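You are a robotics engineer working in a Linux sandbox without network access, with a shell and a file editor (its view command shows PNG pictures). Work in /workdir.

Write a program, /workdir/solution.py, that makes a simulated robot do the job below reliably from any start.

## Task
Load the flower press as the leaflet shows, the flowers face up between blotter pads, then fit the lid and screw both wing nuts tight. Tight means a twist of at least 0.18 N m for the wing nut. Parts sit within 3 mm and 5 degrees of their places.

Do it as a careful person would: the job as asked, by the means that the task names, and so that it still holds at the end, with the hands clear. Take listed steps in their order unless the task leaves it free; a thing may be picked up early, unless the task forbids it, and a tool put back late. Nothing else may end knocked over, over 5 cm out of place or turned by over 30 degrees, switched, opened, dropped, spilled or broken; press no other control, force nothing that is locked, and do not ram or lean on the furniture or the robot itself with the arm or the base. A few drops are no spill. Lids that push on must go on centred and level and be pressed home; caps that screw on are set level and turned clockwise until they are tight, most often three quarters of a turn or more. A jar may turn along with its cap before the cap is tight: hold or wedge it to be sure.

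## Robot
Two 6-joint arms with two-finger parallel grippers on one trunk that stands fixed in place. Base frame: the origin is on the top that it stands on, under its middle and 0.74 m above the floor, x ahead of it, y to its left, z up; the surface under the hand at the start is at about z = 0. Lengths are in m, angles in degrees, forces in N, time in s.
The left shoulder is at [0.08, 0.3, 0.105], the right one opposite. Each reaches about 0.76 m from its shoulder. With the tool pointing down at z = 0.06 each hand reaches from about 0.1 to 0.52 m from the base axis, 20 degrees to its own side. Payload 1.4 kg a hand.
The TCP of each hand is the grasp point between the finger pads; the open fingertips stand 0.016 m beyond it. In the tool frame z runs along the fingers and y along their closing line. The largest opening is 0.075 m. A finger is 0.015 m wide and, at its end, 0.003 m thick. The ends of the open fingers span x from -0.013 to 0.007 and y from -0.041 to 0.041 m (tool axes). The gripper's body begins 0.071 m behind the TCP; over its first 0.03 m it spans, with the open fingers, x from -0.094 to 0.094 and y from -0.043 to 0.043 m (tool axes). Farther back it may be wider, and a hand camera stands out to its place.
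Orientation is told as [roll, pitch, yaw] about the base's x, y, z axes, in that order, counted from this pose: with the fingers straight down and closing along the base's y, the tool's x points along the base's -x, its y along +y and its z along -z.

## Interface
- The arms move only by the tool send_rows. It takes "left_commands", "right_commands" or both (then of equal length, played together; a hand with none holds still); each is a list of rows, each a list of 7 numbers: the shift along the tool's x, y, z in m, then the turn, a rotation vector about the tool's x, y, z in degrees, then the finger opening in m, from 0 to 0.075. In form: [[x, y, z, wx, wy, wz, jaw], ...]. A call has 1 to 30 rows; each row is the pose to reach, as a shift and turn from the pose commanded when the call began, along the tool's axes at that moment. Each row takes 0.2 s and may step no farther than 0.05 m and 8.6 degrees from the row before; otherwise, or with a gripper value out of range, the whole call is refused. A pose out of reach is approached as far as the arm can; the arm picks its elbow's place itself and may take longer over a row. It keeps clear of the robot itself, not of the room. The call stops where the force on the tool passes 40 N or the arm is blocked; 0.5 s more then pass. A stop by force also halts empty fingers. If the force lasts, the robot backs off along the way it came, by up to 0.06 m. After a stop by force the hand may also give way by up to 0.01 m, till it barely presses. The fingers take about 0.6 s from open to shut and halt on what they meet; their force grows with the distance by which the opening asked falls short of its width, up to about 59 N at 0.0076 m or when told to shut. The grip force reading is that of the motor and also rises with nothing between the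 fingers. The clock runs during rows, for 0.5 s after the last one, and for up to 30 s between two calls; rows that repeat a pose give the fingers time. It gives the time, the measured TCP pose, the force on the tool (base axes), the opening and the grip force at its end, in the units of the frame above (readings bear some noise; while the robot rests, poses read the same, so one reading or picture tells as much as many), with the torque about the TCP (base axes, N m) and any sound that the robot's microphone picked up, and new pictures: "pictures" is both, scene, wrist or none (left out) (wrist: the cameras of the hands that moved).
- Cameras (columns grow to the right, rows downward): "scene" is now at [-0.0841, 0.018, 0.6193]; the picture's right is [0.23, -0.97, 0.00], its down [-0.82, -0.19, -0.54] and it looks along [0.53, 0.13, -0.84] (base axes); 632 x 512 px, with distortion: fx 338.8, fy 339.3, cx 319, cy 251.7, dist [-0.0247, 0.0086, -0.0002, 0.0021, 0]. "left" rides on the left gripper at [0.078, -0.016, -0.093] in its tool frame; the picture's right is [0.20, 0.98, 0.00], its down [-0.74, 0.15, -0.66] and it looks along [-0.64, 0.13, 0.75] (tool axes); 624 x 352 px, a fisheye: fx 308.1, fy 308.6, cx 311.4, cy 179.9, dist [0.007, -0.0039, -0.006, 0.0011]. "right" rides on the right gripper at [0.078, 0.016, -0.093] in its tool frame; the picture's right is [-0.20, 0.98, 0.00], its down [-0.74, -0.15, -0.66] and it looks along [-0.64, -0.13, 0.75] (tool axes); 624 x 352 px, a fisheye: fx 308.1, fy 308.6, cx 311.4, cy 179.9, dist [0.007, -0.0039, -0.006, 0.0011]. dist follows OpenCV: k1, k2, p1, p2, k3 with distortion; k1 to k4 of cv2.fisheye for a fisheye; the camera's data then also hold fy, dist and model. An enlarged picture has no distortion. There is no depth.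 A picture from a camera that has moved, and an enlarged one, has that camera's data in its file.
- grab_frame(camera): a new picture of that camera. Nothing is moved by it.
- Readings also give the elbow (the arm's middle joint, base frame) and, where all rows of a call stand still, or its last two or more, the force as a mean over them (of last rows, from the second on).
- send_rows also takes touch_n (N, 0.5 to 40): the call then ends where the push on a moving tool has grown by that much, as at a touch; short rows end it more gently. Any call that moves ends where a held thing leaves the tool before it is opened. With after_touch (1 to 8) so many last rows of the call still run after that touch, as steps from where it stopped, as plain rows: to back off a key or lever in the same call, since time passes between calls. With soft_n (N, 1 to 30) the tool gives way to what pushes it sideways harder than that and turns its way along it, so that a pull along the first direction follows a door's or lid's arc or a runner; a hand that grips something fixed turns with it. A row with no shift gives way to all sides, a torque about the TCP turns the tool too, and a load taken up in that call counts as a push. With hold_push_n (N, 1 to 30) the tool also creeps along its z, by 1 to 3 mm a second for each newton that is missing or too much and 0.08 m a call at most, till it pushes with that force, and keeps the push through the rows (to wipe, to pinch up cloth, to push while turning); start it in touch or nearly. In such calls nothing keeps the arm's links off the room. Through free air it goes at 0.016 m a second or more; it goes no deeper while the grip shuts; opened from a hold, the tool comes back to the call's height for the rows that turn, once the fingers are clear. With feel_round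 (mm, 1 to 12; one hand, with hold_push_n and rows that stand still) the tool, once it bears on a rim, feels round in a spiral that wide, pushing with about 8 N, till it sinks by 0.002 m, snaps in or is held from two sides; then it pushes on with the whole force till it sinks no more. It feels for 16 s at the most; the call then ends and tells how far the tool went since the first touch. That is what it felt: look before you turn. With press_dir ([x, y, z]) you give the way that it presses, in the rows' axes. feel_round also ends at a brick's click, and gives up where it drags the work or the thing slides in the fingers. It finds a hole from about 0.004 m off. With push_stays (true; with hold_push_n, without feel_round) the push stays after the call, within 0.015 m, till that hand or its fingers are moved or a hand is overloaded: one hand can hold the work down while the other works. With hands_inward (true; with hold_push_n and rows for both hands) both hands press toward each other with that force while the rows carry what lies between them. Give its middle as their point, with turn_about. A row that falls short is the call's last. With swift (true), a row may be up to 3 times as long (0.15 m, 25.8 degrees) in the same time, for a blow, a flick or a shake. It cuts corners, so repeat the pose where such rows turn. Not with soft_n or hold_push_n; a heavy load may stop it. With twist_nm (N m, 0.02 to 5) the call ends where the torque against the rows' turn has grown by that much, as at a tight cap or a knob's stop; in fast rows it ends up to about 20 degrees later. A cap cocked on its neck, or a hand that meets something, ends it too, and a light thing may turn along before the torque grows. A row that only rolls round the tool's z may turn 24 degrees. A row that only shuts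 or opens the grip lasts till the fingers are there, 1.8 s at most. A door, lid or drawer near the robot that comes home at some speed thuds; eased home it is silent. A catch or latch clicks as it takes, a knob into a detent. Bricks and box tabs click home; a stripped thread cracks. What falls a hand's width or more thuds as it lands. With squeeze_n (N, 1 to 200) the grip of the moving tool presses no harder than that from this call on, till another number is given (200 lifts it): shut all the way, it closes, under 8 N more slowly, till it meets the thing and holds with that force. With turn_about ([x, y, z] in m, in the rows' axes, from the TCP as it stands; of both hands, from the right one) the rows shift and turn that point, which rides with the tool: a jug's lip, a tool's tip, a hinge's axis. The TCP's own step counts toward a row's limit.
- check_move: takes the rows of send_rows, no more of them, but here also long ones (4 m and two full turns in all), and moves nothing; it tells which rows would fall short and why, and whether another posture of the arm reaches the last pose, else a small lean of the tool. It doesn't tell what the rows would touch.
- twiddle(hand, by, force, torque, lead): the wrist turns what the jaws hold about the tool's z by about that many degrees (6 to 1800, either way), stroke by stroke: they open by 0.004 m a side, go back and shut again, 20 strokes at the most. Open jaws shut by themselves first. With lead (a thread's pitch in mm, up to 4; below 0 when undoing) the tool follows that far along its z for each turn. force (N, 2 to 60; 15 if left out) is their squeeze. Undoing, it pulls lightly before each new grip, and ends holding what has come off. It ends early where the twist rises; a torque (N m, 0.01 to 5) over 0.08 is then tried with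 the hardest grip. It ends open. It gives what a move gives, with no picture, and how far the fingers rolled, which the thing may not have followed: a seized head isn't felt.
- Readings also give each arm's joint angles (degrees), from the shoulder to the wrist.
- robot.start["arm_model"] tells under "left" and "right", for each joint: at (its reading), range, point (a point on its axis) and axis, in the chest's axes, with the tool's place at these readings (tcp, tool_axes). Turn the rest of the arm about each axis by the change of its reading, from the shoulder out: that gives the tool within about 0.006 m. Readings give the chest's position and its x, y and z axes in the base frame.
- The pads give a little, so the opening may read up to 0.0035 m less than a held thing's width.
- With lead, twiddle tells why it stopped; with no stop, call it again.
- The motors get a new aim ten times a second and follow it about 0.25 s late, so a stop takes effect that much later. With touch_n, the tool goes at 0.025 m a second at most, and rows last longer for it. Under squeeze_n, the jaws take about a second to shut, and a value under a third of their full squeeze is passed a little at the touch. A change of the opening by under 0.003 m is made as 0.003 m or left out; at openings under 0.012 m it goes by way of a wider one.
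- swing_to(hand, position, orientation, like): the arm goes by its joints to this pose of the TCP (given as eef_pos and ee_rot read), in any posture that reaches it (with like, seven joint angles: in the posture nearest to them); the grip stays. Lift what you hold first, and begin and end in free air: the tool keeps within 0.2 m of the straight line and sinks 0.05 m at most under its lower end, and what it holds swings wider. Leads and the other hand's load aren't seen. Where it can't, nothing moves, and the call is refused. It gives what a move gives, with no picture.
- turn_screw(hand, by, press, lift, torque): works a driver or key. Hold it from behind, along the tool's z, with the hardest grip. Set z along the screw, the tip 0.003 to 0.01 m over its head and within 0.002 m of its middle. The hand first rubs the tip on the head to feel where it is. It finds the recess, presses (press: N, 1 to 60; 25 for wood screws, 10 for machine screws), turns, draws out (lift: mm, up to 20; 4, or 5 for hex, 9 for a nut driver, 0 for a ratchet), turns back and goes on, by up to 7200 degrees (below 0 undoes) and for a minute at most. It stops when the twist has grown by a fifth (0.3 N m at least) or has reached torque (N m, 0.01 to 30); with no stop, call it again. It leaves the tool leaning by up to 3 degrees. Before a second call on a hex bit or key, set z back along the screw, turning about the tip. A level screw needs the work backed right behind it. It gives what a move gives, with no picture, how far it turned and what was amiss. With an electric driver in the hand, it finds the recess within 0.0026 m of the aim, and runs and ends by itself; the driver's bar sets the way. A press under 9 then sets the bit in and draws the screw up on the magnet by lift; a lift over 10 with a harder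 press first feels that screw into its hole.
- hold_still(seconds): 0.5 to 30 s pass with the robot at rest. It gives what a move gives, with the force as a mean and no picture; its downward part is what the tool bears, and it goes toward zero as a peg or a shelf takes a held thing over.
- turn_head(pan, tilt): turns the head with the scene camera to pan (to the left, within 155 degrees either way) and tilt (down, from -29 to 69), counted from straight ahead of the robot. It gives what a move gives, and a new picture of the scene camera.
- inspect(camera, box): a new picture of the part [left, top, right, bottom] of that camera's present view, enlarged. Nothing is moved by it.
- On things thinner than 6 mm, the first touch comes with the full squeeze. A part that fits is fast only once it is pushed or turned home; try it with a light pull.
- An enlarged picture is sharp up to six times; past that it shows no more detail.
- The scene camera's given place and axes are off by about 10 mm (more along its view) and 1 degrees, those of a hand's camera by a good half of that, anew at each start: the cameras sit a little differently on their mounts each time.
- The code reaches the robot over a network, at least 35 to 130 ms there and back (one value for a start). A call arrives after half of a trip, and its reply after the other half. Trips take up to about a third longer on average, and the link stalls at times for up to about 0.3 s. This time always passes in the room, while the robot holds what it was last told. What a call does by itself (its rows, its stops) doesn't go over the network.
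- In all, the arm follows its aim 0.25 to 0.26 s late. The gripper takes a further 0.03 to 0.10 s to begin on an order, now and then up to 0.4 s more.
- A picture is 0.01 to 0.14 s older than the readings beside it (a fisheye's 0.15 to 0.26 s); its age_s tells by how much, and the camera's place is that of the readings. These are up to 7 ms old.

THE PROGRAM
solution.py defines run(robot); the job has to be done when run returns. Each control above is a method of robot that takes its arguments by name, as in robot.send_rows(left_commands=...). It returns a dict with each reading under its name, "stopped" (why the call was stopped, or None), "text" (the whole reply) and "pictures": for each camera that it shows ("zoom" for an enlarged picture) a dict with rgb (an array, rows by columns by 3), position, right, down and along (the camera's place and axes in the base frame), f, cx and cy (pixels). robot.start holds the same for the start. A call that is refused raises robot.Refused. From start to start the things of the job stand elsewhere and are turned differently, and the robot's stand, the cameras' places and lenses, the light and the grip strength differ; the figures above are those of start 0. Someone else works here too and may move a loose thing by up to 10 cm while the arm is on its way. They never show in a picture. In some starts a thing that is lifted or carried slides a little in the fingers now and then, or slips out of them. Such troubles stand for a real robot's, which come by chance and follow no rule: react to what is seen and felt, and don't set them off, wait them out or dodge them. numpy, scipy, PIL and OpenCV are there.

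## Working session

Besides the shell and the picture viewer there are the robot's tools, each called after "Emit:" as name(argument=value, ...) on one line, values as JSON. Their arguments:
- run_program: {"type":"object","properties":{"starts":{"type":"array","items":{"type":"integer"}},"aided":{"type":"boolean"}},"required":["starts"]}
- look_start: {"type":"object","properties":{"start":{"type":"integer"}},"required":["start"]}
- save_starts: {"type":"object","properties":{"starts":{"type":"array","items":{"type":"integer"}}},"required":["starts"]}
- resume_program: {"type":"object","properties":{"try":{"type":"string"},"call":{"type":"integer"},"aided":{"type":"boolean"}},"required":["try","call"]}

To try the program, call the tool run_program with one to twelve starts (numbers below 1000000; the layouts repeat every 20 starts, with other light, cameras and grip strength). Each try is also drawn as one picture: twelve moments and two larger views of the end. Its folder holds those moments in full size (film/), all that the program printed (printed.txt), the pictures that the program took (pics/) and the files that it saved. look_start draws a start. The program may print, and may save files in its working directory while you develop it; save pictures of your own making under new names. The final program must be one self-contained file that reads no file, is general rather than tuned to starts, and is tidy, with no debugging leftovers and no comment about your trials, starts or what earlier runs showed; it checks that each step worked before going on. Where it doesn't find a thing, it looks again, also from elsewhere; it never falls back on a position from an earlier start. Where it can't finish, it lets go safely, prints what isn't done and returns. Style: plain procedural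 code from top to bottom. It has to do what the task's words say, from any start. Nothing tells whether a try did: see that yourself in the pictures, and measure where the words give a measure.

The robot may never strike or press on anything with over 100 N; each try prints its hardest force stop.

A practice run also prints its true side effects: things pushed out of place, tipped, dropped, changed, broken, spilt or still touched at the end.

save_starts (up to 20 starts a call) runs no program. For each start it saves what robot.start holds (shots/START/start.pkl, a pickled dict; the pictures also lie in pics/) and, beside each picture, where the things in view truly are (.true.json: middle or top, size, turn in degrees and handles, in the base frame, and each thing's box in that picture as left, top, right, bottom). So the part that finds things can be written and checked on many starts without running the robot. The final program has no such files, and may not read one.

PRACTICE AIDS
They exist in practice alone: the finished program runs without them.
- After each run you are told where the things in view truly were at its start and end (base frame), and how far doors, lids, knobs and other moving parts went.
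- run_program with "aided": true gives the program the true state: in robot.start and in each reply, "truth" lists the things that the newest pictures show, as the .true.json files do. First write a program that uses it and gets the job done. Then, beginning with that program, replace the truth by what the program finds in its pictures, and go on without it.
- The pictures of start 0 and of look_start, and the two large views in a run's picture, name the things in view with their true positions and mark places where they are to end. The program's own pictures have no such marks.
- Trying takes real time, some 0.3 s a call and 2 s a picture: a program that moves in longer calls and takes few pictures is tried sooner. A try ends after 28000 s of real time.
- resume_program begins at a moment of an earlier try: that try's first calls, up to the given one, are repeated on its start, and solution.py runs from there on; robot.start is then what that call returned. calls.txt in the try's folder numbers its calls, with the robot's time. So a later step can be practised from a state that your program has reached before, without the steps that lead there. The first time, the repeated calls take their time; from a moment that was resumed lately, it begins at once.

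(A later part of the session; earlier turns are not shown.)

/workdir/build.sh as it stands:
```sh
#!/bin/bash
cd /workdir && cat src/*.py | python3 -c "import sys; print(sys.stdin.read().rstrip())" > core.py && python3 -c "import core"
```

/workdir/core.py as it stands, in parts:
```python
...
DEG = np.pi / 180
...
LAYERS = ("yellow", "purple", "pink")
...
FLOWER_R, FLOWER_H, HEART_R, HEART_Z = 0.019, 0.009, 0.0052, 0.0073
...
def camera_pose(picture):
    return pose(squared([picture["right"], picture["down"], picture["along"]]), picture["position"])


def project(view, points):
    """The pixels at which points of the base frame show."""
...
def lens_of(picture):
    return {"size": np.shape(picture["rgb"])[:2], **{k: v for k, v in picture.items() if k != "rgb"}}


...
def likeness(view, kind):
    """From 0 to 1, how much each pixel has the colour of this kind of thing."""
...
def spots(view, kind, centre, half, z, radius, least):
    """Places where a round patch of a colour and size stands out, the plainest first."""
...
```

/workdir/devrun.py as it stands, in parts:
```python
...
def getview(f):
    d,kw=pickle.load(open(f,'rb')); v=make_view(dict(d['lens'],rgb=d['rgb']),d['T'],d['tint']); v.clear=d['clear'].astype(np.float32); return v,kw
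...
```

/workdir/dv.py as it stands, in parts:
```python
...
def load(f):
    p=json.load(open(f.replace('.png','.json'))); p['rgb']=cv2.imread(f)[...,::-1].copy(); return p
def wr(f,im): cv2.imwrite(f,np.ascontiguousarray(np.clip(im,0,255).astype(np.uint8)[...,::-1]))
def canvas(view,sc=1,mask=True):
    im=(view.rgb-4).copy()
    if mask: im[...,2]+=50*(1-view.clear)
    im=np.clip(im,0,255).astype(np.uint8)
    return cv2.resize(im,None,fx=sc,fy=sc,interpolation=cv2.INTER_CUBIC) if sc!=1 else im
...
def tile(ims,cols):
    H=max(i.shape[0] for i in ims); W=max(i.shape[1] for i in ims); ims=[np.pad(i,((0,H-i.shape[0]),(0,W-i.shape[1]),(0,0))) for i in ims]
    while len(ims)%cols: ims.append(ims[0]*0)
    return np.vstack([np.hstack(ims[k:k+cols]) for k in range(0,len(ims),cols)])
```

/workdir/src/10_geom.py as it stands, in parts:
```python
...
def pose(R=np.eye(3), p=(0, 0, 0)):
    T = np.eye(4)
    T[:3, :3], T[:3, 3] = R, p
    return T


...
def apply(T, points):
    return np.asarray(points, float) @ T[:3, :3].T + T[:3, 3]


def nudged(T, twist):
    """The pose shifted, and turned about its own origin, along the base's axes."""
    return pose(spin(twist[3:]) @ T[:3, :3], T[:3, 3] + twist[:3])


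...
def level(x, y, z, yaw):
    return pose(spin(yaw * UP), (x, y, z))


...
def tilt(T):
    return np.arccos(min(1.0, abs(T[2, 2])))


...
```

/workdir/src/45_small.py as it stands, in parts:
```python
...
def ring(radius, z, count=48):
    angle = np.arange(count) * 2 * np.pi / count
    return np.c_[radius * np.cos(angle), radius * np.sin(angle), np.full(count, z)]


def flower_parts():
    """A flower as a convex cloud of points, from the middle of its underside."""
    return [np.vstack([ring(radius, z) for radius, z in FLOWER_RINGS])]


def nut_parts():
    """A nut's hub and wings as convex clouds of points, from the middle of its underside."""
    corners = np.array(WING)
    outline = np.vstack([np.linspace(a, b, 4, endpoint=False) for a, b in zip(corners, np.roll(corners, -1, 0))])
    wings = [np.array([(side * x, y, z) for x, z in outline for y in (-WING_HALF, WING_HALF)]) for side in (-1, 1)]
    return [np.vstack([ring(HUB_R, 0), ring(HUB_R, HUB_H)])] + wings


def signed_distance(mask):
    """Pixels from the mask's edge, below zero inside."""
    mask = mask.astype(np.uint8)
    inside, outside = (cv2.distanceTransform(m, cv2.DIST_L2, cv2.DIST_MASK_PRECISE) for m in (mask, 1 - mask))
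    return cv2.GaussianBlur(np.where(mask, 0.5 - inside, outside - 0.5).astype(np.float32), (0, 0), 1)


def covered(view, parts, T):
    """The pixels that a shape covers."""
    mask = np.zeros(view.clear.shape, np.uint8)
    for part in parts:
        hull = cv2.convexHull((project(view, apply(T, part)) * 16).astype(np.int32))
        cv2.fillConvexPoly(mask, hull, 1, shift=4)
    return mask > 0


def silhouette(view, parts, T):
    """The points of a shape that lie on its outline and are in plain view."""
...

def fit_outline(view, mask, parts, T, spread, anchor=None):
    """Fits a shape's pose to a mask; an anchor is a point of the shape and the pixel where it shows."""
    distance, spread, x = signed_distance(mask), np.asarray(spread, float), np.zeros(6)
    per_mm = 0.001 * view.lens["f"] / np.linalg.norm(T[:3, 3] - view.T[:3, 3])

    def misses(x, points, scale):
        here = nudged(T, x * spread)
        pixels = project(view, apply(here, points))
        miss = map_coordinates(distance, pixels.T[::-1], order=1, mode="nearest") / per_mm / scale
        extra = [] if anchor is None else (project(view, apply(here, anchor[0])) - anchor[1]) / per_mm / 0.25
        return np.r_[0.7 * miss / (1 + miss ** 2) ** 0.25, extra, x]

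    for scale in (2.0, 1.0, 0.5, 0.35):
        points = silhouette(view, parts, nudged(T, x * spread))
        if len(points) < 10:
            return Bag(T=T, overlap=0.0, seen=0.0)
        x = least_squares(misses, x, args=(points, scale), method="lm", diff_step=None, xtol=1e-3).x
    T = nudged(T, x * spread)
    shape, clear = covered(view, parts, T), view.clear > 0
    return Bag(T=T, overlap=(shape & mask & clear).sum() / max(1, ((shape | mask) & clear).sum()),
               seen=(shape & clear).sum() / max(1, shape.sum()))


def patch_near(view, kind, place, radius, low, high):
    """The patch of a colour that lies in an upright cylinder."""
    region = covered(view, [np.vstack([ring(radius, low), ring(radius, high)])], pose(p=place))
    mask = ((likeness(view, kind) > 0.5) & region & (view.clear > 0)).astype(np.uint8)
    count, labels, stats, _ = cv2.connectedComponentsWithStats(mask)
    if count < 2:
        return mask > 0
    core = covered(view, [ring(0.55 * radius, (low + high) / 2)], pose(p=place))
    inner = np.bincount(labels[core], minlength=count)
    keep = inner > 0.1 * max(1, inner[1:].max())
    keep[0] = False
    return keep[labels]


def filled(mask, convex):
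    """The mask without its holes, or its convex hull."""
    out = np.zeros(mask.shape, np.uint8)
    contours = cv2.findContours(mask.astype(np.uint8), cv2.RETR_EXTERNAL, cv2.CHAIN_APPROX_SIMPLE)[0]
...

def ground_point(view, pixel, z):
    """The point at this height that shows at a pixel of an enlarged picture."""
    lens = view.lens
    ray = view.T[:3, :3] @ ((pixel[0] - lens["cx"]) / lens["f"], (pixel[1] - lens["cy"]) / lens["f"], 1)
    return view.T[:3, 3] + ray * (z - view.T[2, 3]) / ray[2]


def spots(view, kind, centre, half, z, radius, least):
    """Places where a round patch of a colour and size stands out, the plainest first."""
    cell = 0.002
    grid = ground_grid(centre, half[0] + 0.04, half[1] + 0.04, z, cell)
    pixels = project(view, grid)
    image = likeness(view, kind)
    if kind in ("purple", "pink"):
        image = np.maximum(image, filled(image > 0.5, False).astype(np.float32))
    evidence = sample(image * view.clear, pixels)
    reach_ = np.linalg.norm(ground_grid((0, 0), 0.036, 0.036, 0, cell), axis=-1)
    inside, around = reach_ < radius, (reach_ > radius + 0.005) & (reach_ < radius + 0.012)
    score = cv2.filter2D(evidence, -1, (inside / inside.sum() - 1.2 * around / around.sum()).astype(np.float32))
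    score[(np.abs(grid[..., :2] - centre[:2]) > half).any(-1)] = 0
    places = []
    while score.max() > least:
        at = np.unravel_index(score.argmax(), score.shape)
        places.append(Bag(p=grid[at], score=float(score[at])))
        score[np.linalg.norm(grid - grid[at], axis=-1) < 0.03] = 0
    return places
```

View /workdir/tmp/a.png

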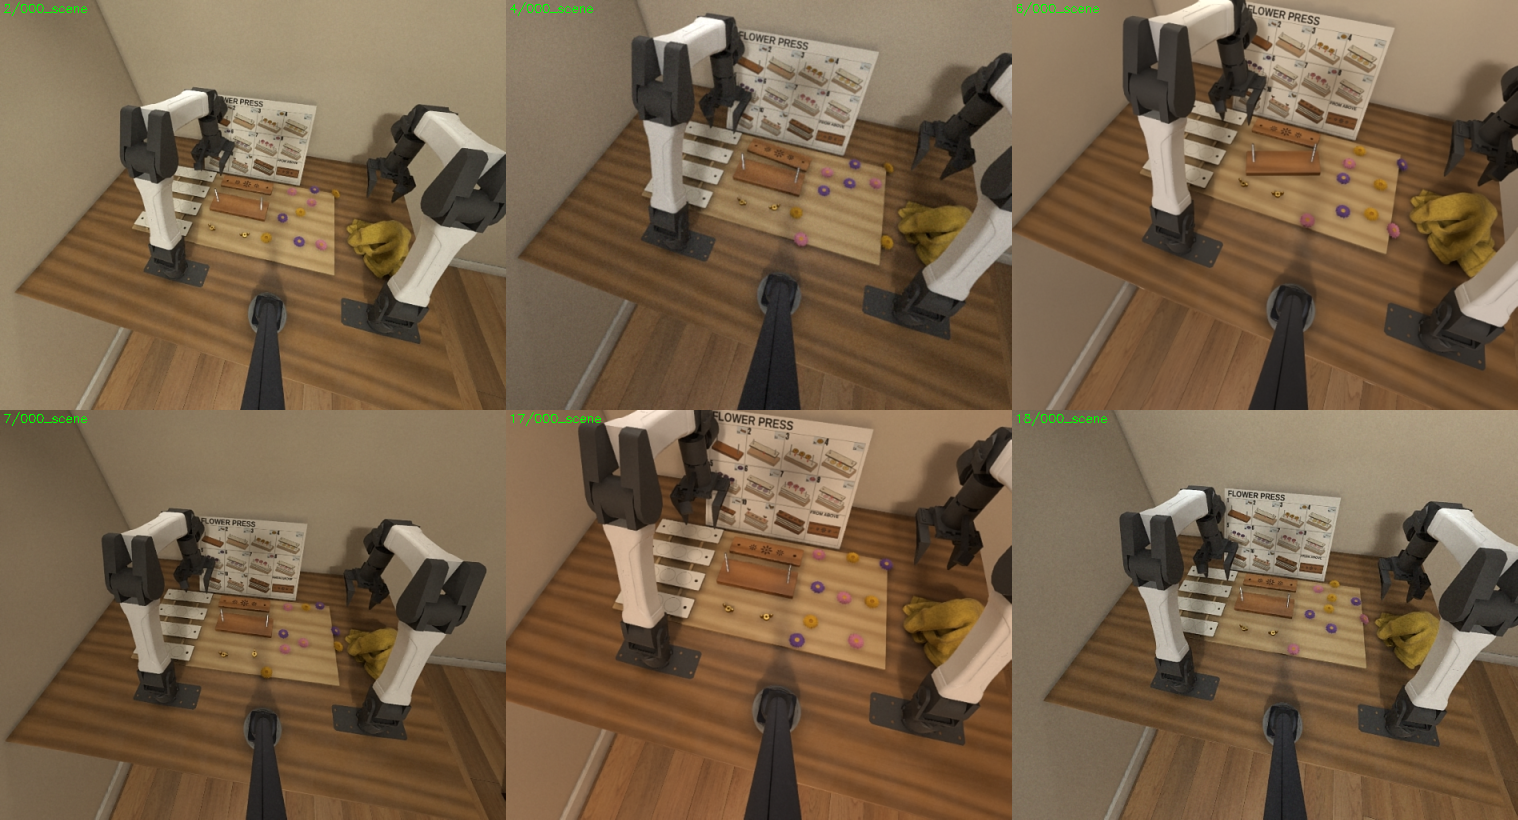

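```bash
cd /workdir && python - <<'E'
import cv2,glob
im=cv2.imread(glob.glob('shots/18/pics/*scene.png')[0]); c=im[80:300,230:480]; c=cv2.resize(c,None,fx=4,fy=4,interpolation=cv2.INTER_CUBIC); cv2.imwrite('tmp/a.png',c)
E
```

```text
(no output)
```

View /workdir/tmp/a.png

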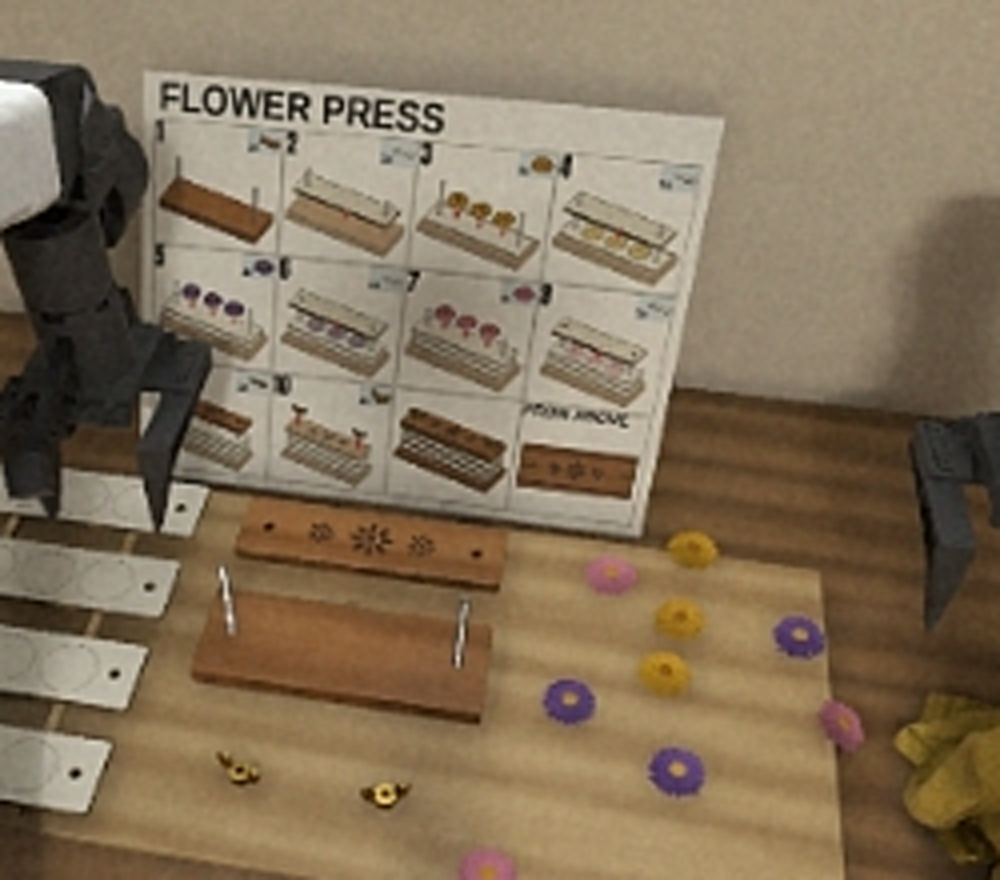

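```bash
cd /workdir && python - <<'E'
from dv import *
p=load(glob.glob('shots/18/pics/*scene.png')[0]); v=Bag(lens=lens_of(p),T=camera_pose(p))
px=np.array([(145,72),(724,120),(642,535)])/4+(230,80)-.375
th=json.load(open(glob.glob('shots/18/pics/*scene.true.json')[0]))['things']
print([(o['name'],o['centre']) for o in th if o['name'] in('press lid','press base')])
def pts(x):
    x0,y0,w,h,a=x; up=np.array([np.sin(a),0,np.cos(a)])*h
    BR=np.array([x0,y0,0.002]); return np.array([BR+up+(0,w,0),BR+up,BR])
r=least_squares(lambda x:(project(v,pts(x))-px).ravel(),[.5,-.05,.3,.2,.5]); print(r.x,r.x[4]/DEG,r.fun,pts(r.x))
r=least_squares(lambda x:(project(v,[x[0],x[1],0])-(np.array([675,388])/4+(230,80))).ravel(),[.6,-.1]); print('wall',r.x)
for s in range(20):
    th=json.load(open(glob.glob('shots/%d/pics/*scene.true.json'%s)[0]))['things']
    pads=np.array([o['centre'] for o in th if o['name']=='blotter pad']); sh=pads.mean(0)[:2]-(.317,.36)
    fl=np.array([o['centre'][:2] for o in th if 'head' in o['name']])-sh
    print(s,sh.round(3),[tuple(f.round(3).tolist()) for f in fl if f[0]>.42 and f[1]>-.14],[(o['centre'][:2],o['yaw']) for o in th if o['name'] in('press lid','press base')])
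E
```

```text
[('press base', [0.377, 0.12, 0.052]), ('press lid', [0.489, 0.12, 0.014])]
[ 0.5411 -0.0969  0.4262  0.2966  0.6219] 35.63285799165028 [ 0.0512 -0.599  -0.0542  0.5625 -0.     -0.    ] [[ 0.7139  0.3293  0.2431]
 [ 0.7139 -0.0969  0.2431]
 [ 0.5411 -0.0969  0.002 ]]
wall [ 0.7289 -0.1216]
0 [0. 0.] [] [([0.327, 0.12], -90.0), ([0.439, 0.12], -90.0)]
1 [0. 0.] [(0.489, -0.131), (0.444, -0.057)] [([0.327, 0.12], -90.0), ([0.439, 0.12], -90.0)]
2 [0.   0.05] [(0.448, -0.063)] [([0.327, 0.17], -90.0), ([0.439, 0.17], -90.0)]
3 [0. 0.] [(0.447, -0.123)] [([0.327, 0.12], -90.0), ([0.439, 0.12], -90.0)]
4 [0. 0.] [(0.462, -0.129)] [([0.327, 0.12], -90.0), ([0.424, 0.115], 83.0)]
5 [0. 0.] [] [([0.327, 0.12], -90.0), ([0.439, 0.12], -90.0)]
6 [0.05 0.05] [(0.448, -0.11)] [([0.372, 0.141], 110.0), ([0.489, 0.17], -90.0)]
7 [0. 0.] [(0.457, -0.132), (0.448, -0.058)] [([0.335, 0.102], -91.0), ([0.439, 0.12], -90.0)]
8 [0. 0.] [] [([0.327, 0.12], -90.0), ([0.439, 0.12], -90.0)]
9 [0. 0.] [(0.45, -0.054)] [([0.327, 0.12], -90.0), ([0.439, 0.12], -90.0)]
10 [0. 0.] [(0.434, -0.076)] [([0.327, 0.12], -90.0), ([0.439, 0.12], -90.0)]
11 [0. 0.] [(0.454, -0.023)] [([0.327, 0.12], -90.0), ([0.439, 0.12], -90.0)]
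12 [0. 0.] [(0.439, -0.115), (0.444, -0.034)] [([0.327, 0.12], -90.0), ([0.439, 0.12], -90.0)]
13 [0. 0.] [(0.489, -0.123)] [([0.327, 0.12], -90.0), ([0.439, 0.12], -90.0)]
14 [0. 0.] [(0.43, -0.043)] [([0.327, 0.12], -90.0), ([0.439, 0.12], -90.0)]
15 [0. 0.] [] [([0.327, 0.12], -90.0), ([0.439, 0.12], -90.0)]
16 [0.05 0.1 ] [] [([0.377, 0.22], -90.0), ([0.489, 0.22], -90.0)]
17 [0. 0.] [(0.464, -0.129), (0.452, -0.032)] [([0.327, 0.12], -90.0), ([0.426, 0.118], -91.0)]
18 [0.05 0.  ] [(0.48, -0.13), (0.442, -0.068)] [([0.377, 0.12], -90.0), ([0.489, 0.12], -90.0)]
19 [0. 0.] [] [([0.327, 0.12], -90.0), ([0.439, 0.12], -90.0)]
```

```bash
cd /workdir && python - <<'E'
import re
s=open('src/45_small.py').read()
a=s.index('def fit_outline'); b=s.index('def ground_point')
new='''def fit_outline(view, mask, parts, T, spread, anchor=None):
    """Fits a shape's pose to a mask; an anchor is a point of the shape and the pixel where it shows."""
    per_mm = pixels_per_mm(view, T[:3, 3])
    distance, spread, x = signed_distance(mask) / per_mm, np.asarray(spread, float), np.zeros(6)

    def beyond(x, points):
        pixels = project(view, apply(nudged(T, x * spread), points))
        return map_coordinates(distance, pixels.T[::-1], order=1, mode="nearest")

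    def misses(x, points, scale):
        miss = beyond(x, points) / scale
        extra = [] if anchor is None else (project(view, apply(nudged(T, x * spread), anchor[0])) - anchor[1]) / per_mm
        return np.r_[0.7 * miss / (1 + miss ** 2) ** 0.4, 4 * np.array(extra), x]

    for scale in (2.0, 1.0, 0.5, 0.35):
        points = silhouette(view, parts, nudged(T, x * spread))
        if len(points) < 10:
            return Bag(T=T, cover=0.0, snug=0.0)
        x = least_squares(misses, x, args=(points, scale), method="lm", xtol=1e-3).x
    shape = covered(view, parts, nudged(T, x * spread)) & (view.clear > 0)
    return Bag(T=nudged(T, x * spread), cover=(shape & mask).sum() / max(1, shape.sum()),
               snug=np.mean(np.abs(beyond(x, points)) < 0.8))


def patch_near(view, kind, place, radius, low, high):
    """The patch of a colour that lies in an upright cylinder, without threads and specks."""
    region = covered(view, [np.vstack([ring(radius, low), ring(radius, high)])], pose(p=place))
    mask = (likeness(view, kind) > 0.5) & region & (view.clear > 0)
    thread = 0.35 * pixels_per_mm(view, place)
    mask = grown(grown(mask, -thread), thread) & mask
    count, labels = cv2.connectedComponents(mask.astype(np.uint8))
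    core = covered(view, [ring(0.55 * radius, (low + high) / 2)], pose(p=place))
    inner = np.bincount(labels[core & mask], minlength=count)
    return (inner > 0.1 * inner.max())[labels]


def filled(mask):
    """The mask without its holes."""
    contours = cv2.findContours(mask.astype(np.uint8), cv2.RETR_EXTERNAL, cv2.CHAIN_APPROX_SIMPLE)[0]
    return cv2.drawContours(np.zeros(mask.shape, np.uint8), contours, -1, 1, -1) > 0


def fit_flower(view, colour, T, spread):
    """Fits a flower by the tips of its petals and by its heart, which shows only when it lies face up."""
    per_mm = pixels_per_mm(view, T[:3, 3])
    mask = patch_near(view, colour, T[:3, 3], FLOWER_R + 0.008, -0.004, 0.009)
    if mask.sum() < 150 * per_mm ** 2:
        return Bag(T=T, cover=0.0, snug=0.0, heart=0.0)
    mask = filled(grown(grown(mask, 8 * per_mm), -8 * per_mm))
    radius, weight = 1000 * HEART_R * per_mm, (mask * view.clear).astype(np.float32)
    hue = view.red if colour == "yellow" else 0.1 * view.yellow
    near, wide = (cv2.GaussianBlur(hue * weight, (0, 0), size) / (cv2.GaussianBlur(weight, (0, 0), size) + 1e-3)
                  for size in (0.55 * radius, 1.5 * radius))
    contrast = (near - wide) * grown(mask, -1.3 * radius) * covered(view, [ring(0.011, HEART_Z)], T) * view.clear
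    row, column = np.unravel_index(contrast.argmax(), contrast.shape)
    fit = fit_outline(view, mask, flower_parts(), T, spread, ((0, 0, HEART_Z), np.array([column, row], float)))
    fit.heart = contrast.max()
    return fit


def fit_nut(view, T, spread, any_yaw=False):
    """Fits a wing nut; its turn is first sought all round if that is not known."""
    mask = filled(patch_near(view, "brass", T[:3, 3], 0.022, -0.002, 0.02))
    parts = nut_parts()
    if any_yaw and mask.any():
        rows, columns = np.nonzero(mask)
        middle = ground_point(view, (columns.mean(), rows.mean()), T[2, 3] + 0.007)
        T = max((level(*middle[:2], T[2, 3], yaw) for yaw in np.arange(0, 180, 10) * DEG),
                key=lambda guess: (covered(view, parts, guess) & mask).sum() / (covered(view, parts, guess) | mask).sum())
    return fit_outline(view, mask, parts, T, spread)


'''
s=s[:a]+new+s[b:]
s=s.replace('''def covered(view''','''def grown(mask, pixels):
    """The mask grown by a round margin; shrunk if that is below zero."""
    if pixels < 0:
        return ~grown(~mask, -pixels)
    return cv2.distanceTransform((~mask).astype(np.uint8), cv2.DIST_L2, cv2.DIST_MASK_PRECISE) <= pixels


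def pixels_per_mm(view, place):
    return 0.001 * view.lens["f"] / np.linalg.norm(place - view.T[:3, 3])


def covered(view''')
s=s.replace("filled(image > 0.5, False)","filled(image > 0.5)")
open('src/45_small.py','w').write(s)
E
./build.sh; ls runs/008_start0/views | tr '\n' ' '; python - <<'E'
from devrun import *
f=sorted(glob.glob('runs/008_start0/views/*'))[0]; v,kw=getview(f); print(kw)
E
```

```text
0038_001_scene.pkl 0041_002_thing.pkl 0043_003_thing.pkl 0045_004_thing.pkl 0047_005_thing.pkl 0049_006_thing.pkl 0051_007_thing.pkl 0054_008_thing.pkl 0056_009_thing.pkl 0058_010_thing.pkl 0062_011_thing.pkl 0064_012_thing.pkl 0066_013_thing.pkl 0068_014_thing.pkl 0070_015_thing.pkl {}
```

```bash
cd /workdir && cat > tmp/vf.py <<'E'
from devrun import *
ims=[]
ZF=(0.006,0.006,0.006,20*DEG,20*DEG,1e-3)
for f in sorted(glob.glob('runs/008_start0/views/*thing.pkl')):
    v,kw=getview(f); 
    if f==sorted(glob.glob('runs/008_start0/views/*thing.pkl'))[0]: print(kw)
    name=kw.get('name',''); p=np.array(kw.get('p',kw.get('centre',[0,0,0])))
    col=[c for c in LAYERS if c in str(kw)]
    if not col: 
        continue
    col=col[0]; p=np.array([x for x in kw.values() if isinstance(x,(list,np.ndarray)) and len(x)==3][0]) if not p.any() else p
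    near=spots(v,col,p,(.02,.02),.0125,.017,.35)
    if not near: print('none',col,p); continue
    t=time.time(); fit=fit_flower(v,col,pose(p=np.r_[near[0].p[:2],.0075]),ZF)
    print(col,p,'%.2f %.2f %.3f'%(fit.cover,fit.snug,fit.heart),(fit.T[:3,3]*1000).round(1),'tilt %.1f'%(tilt(fit.T)/DEG),'%.2fs'%(time.time()-t))
for f in sorted(glob.glob('runs/012_start0/views/*_flower.pkl')):
    v,kw=getview(f); col=kw['colour']; T0=kw['T0']
    near=spots(v,col,T0[:3,3],(.015,.015),T0[2,3]+.005,.017,.35)
    fit=fit_flower(v,col,pose(T0[:3,:3],np.r_[near[0].p[:2],T0[2,3]]),ZF)
    print(col,'%.2f %.2f %.3f'%(fit.cover,fit.snug,fit.heart),(fit.T[:3,3]*1000).round(1),'tilt %.1f'%(tilt(fit.T)/DEG),(T0[:3,3]*1000).round(1))
E
python tmp/vf.py
```

```text
{'p': array([ 0.22 , -0.027,  0.013]), 'tool': array([[-0.5012,  0.8653,  0.    ,  0.2203],
       [ 0.8653,  0.5012, -0.002 , -0.0273],
       [-0.0018, -0.001 , -1.    ,  0.0593],
       [ 0.    ,  0.    ,  0.    ,  1.    ]])}
yellow 0.87 0.31 0.053 [158.3   1.7   5.8] tilt 29.3 [150.    8.    7.5]
yellow 0.87 0.27 0.045 [157.    1.8   7.9] tilt 28.8 [146.    8.    7.5]
yellow 0.95 0.70 0.039 [152.5   5.5   6.1] tilt 15.8 [144.    8.    7.5]
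yellow 0.98 0.96 0.034 [153.    7.5   5.5] tilt 29.5 [152.1   5.9   7.5]
yellow 0.95 0.45 0.024 [170.7 -99.2  39.4] tilt 17.3 [166.2 -97.3  36.5]
```

```bash
cd /workdir && cat > tmp/vf2.py <<'E'
from devrun import *
ims=[]
fs=sorted(glob.glob('runs/012_start0/views/*_flower.pkl'))
for f in [fs[0],fs[1],fs[3],fs[4]]:
    v,kw=getview(f); c=project(v,kw['T0'][:3,3]).astype(int); sl=np.s_[max(0,c[1]-150):c[1]+150,max(0,c[0]-150):c[0]+150]
    g=lambda a,lo,hi:(np.clip((a-lo)/(hi-lo),0,1)*255).astype(np.uint8)[sl][...,None].repeat(3,2)
    L=np.log(v.light); e=np.hypot(cv2.Sobel(cv2.GaussianBlur(L,(0,0),1),-1,1,0),cv2.Sobel(cv2.GaussianBlur(L,(0,0),1),-1,0,1))/8
    ims+=[np.clip(canvas(v)[sl]*1.8,0,255).astype(np.uint8),g(v.red,-.1,.5),g(v.yellow,0,2),g(e,0,.05)]
wr('tmp/a.png',tile(ims,4))
E
python tmp/vf2.py
```

```text
(no output)
```

View /workdir/tmp/a.png

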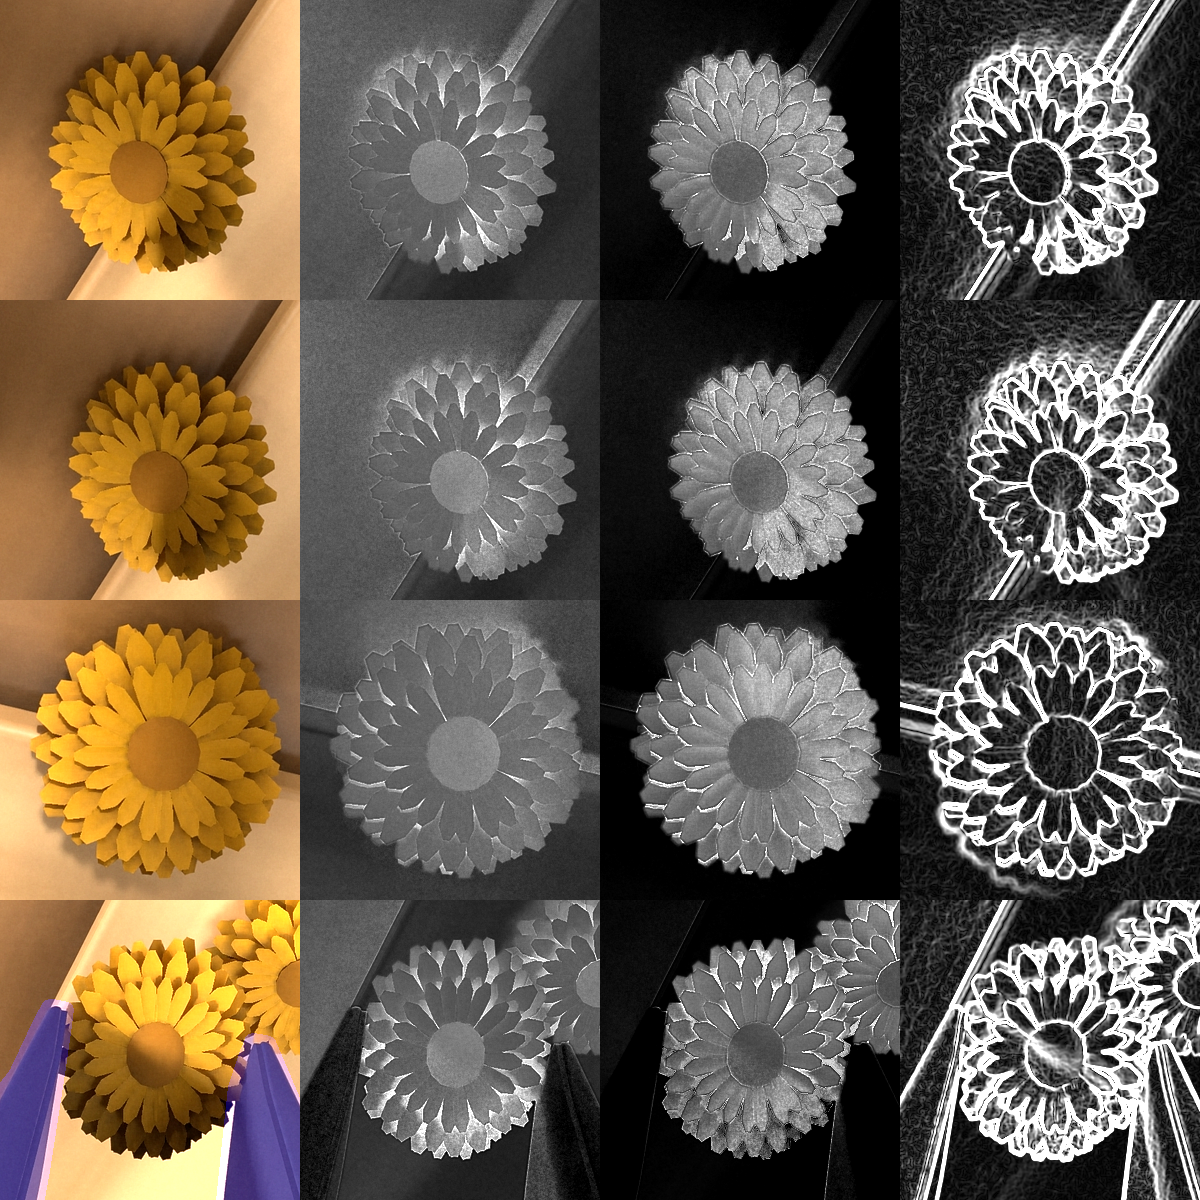

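```bash
cd /workdir && sed -i 's/hue = view.red if colour == "yellow" else 0.1 \* view.yellow/hue = view.red - 0.3 * view.yellow if colour == "yellow" else 0.1 * view.yellow/' src/45_small.py && ./build.sh && cat > tmp/vf.py <<'E'
from devrun import *
ims=[]
ZF=(0.006,0.006,0.006,20*DEG,20*DEG,1e-3)
for f in sorted(glob.glob('runs/008_start0/views/*thing.pkl')):
    v,kw=getview(f); p=kw['p']
    c=[(s.score,col,s.p) for col in LAYERS for s in spots(v,col,p,(.015,.015),.0125,.017,.35)]
    if not c: print('none',p); continue
    _,col,q=max(c,key=lambda a:a[0])
    t=time.time(); fit=fit_flower(v,col,pose(p=np.r_[q[:2],.0075]),ZF)
    print(col,p,'%.2f %.2f %.3f'%(fit.cover,fit.snug,fit.heart),(fit.T[:3,3]*1000).round(1),'tilt %.1f'%(tilt(fit.T)/DEG),'%.2fs'%(time.time()-t))
for f in sorted(glob.glob('runs/012_start0/views/*_flower.pkl')):
    v,kw=getview(f); col=kw['colour']; T0=kw['T0']
    near=spots(v,col,T0[:3,3],(.015,.015),T0[2,3]+.005,.017,.35)
    fit=fit_flower(v,col,pose(T0[:3,:3],np.r_[near[0].p[:2],T0[2,3]]),ZF)
    print(col,'%.2f %.2f %.3f'%(fit.cover,fit.snug,fit.heart),(fit.T[:3,3]*1000).round(1),'tilt %.1f'%(tilt(fit.T)/DEG),(T0[:3,3]*1000).round(1))
E
python tmp/vf.py
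```

```text
none [ 0.22  -0.027  0.013]
yellow [0.151 0.005 0.011] 0.98 0.98 0.093 [151.9   4.6   4.3] tilt 26.5 0.16s
yellow [0.151 0.005 0.011] 0.98 0.96 0.107 [152.8   6.8   5.8] tilt 27.5 0.19s
purple [ 0.337 -0.026  0.013] 0.98 0.98 0.114 [337.9 -27.9   3.7] tilt 2.2 0.16s
yellow [0.221 0.152 0.017] 0.46 0.22 0.052 [221.7 152.9   1. ] tilt 29.1 0.15s
none [0.221 0.152 0.017]
none [0.221 0.152 0.017]
yellow [0.222 0.069 0.017] 0.48 0.24 0.030 [219.1  68.5   1. ] tilt 32.4 0.17s
none [0.222 0.069 0.017]
pink [ 0.324 -0.118  0.013] 0.97 0.90 0.089 [ 323.4 -117.4    4. ] tilt 3.3 0.13s
purple [ 0.379 -0.241  0.009] 0.98 0.90 0.113 [ 377.5 -241.1   -0.2] tilt 18.8 0.16s
purple [ 0.379 -0.241  0.009] 0.98 0.96 0.118 [ 376.2 -239.2    0.9] tilt 18.6 0.16s
yellow [ 0.495 -0.239  0.008] 0.97 0.92 0.106 [ 491.9 -240.3    1. ] tilt 16.2 0.18s
pink [ 0.42  -0.075  0.013] 0.97 0.86 0.088 [420.8 -76.1   4.6] tilt 0.9 0.19s
yellow 0.98 1.00 0.093 [152.6   4.7   4.1] tilt 27.5 [150.    8.    7.5]
yellow 0.98 1.00 0.090 [152.3   5.1   5.1] tilt 28.1 [146.    8.    7.5]
yellow 0.98 1.00 0.092 [152.3   4.8   4.6] tilt 27.7 [144.    8.    7.5]
yellow 0.98 1.00 0.104 [153.2   7.5   5.1] tilt 28.2 [152.1   5.9   7.5]
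yellow 0.97 0.61 0.071 [ 168.8 -100.4   30.6] tilt 36.7 [166.2 -97.3  36.5]
```

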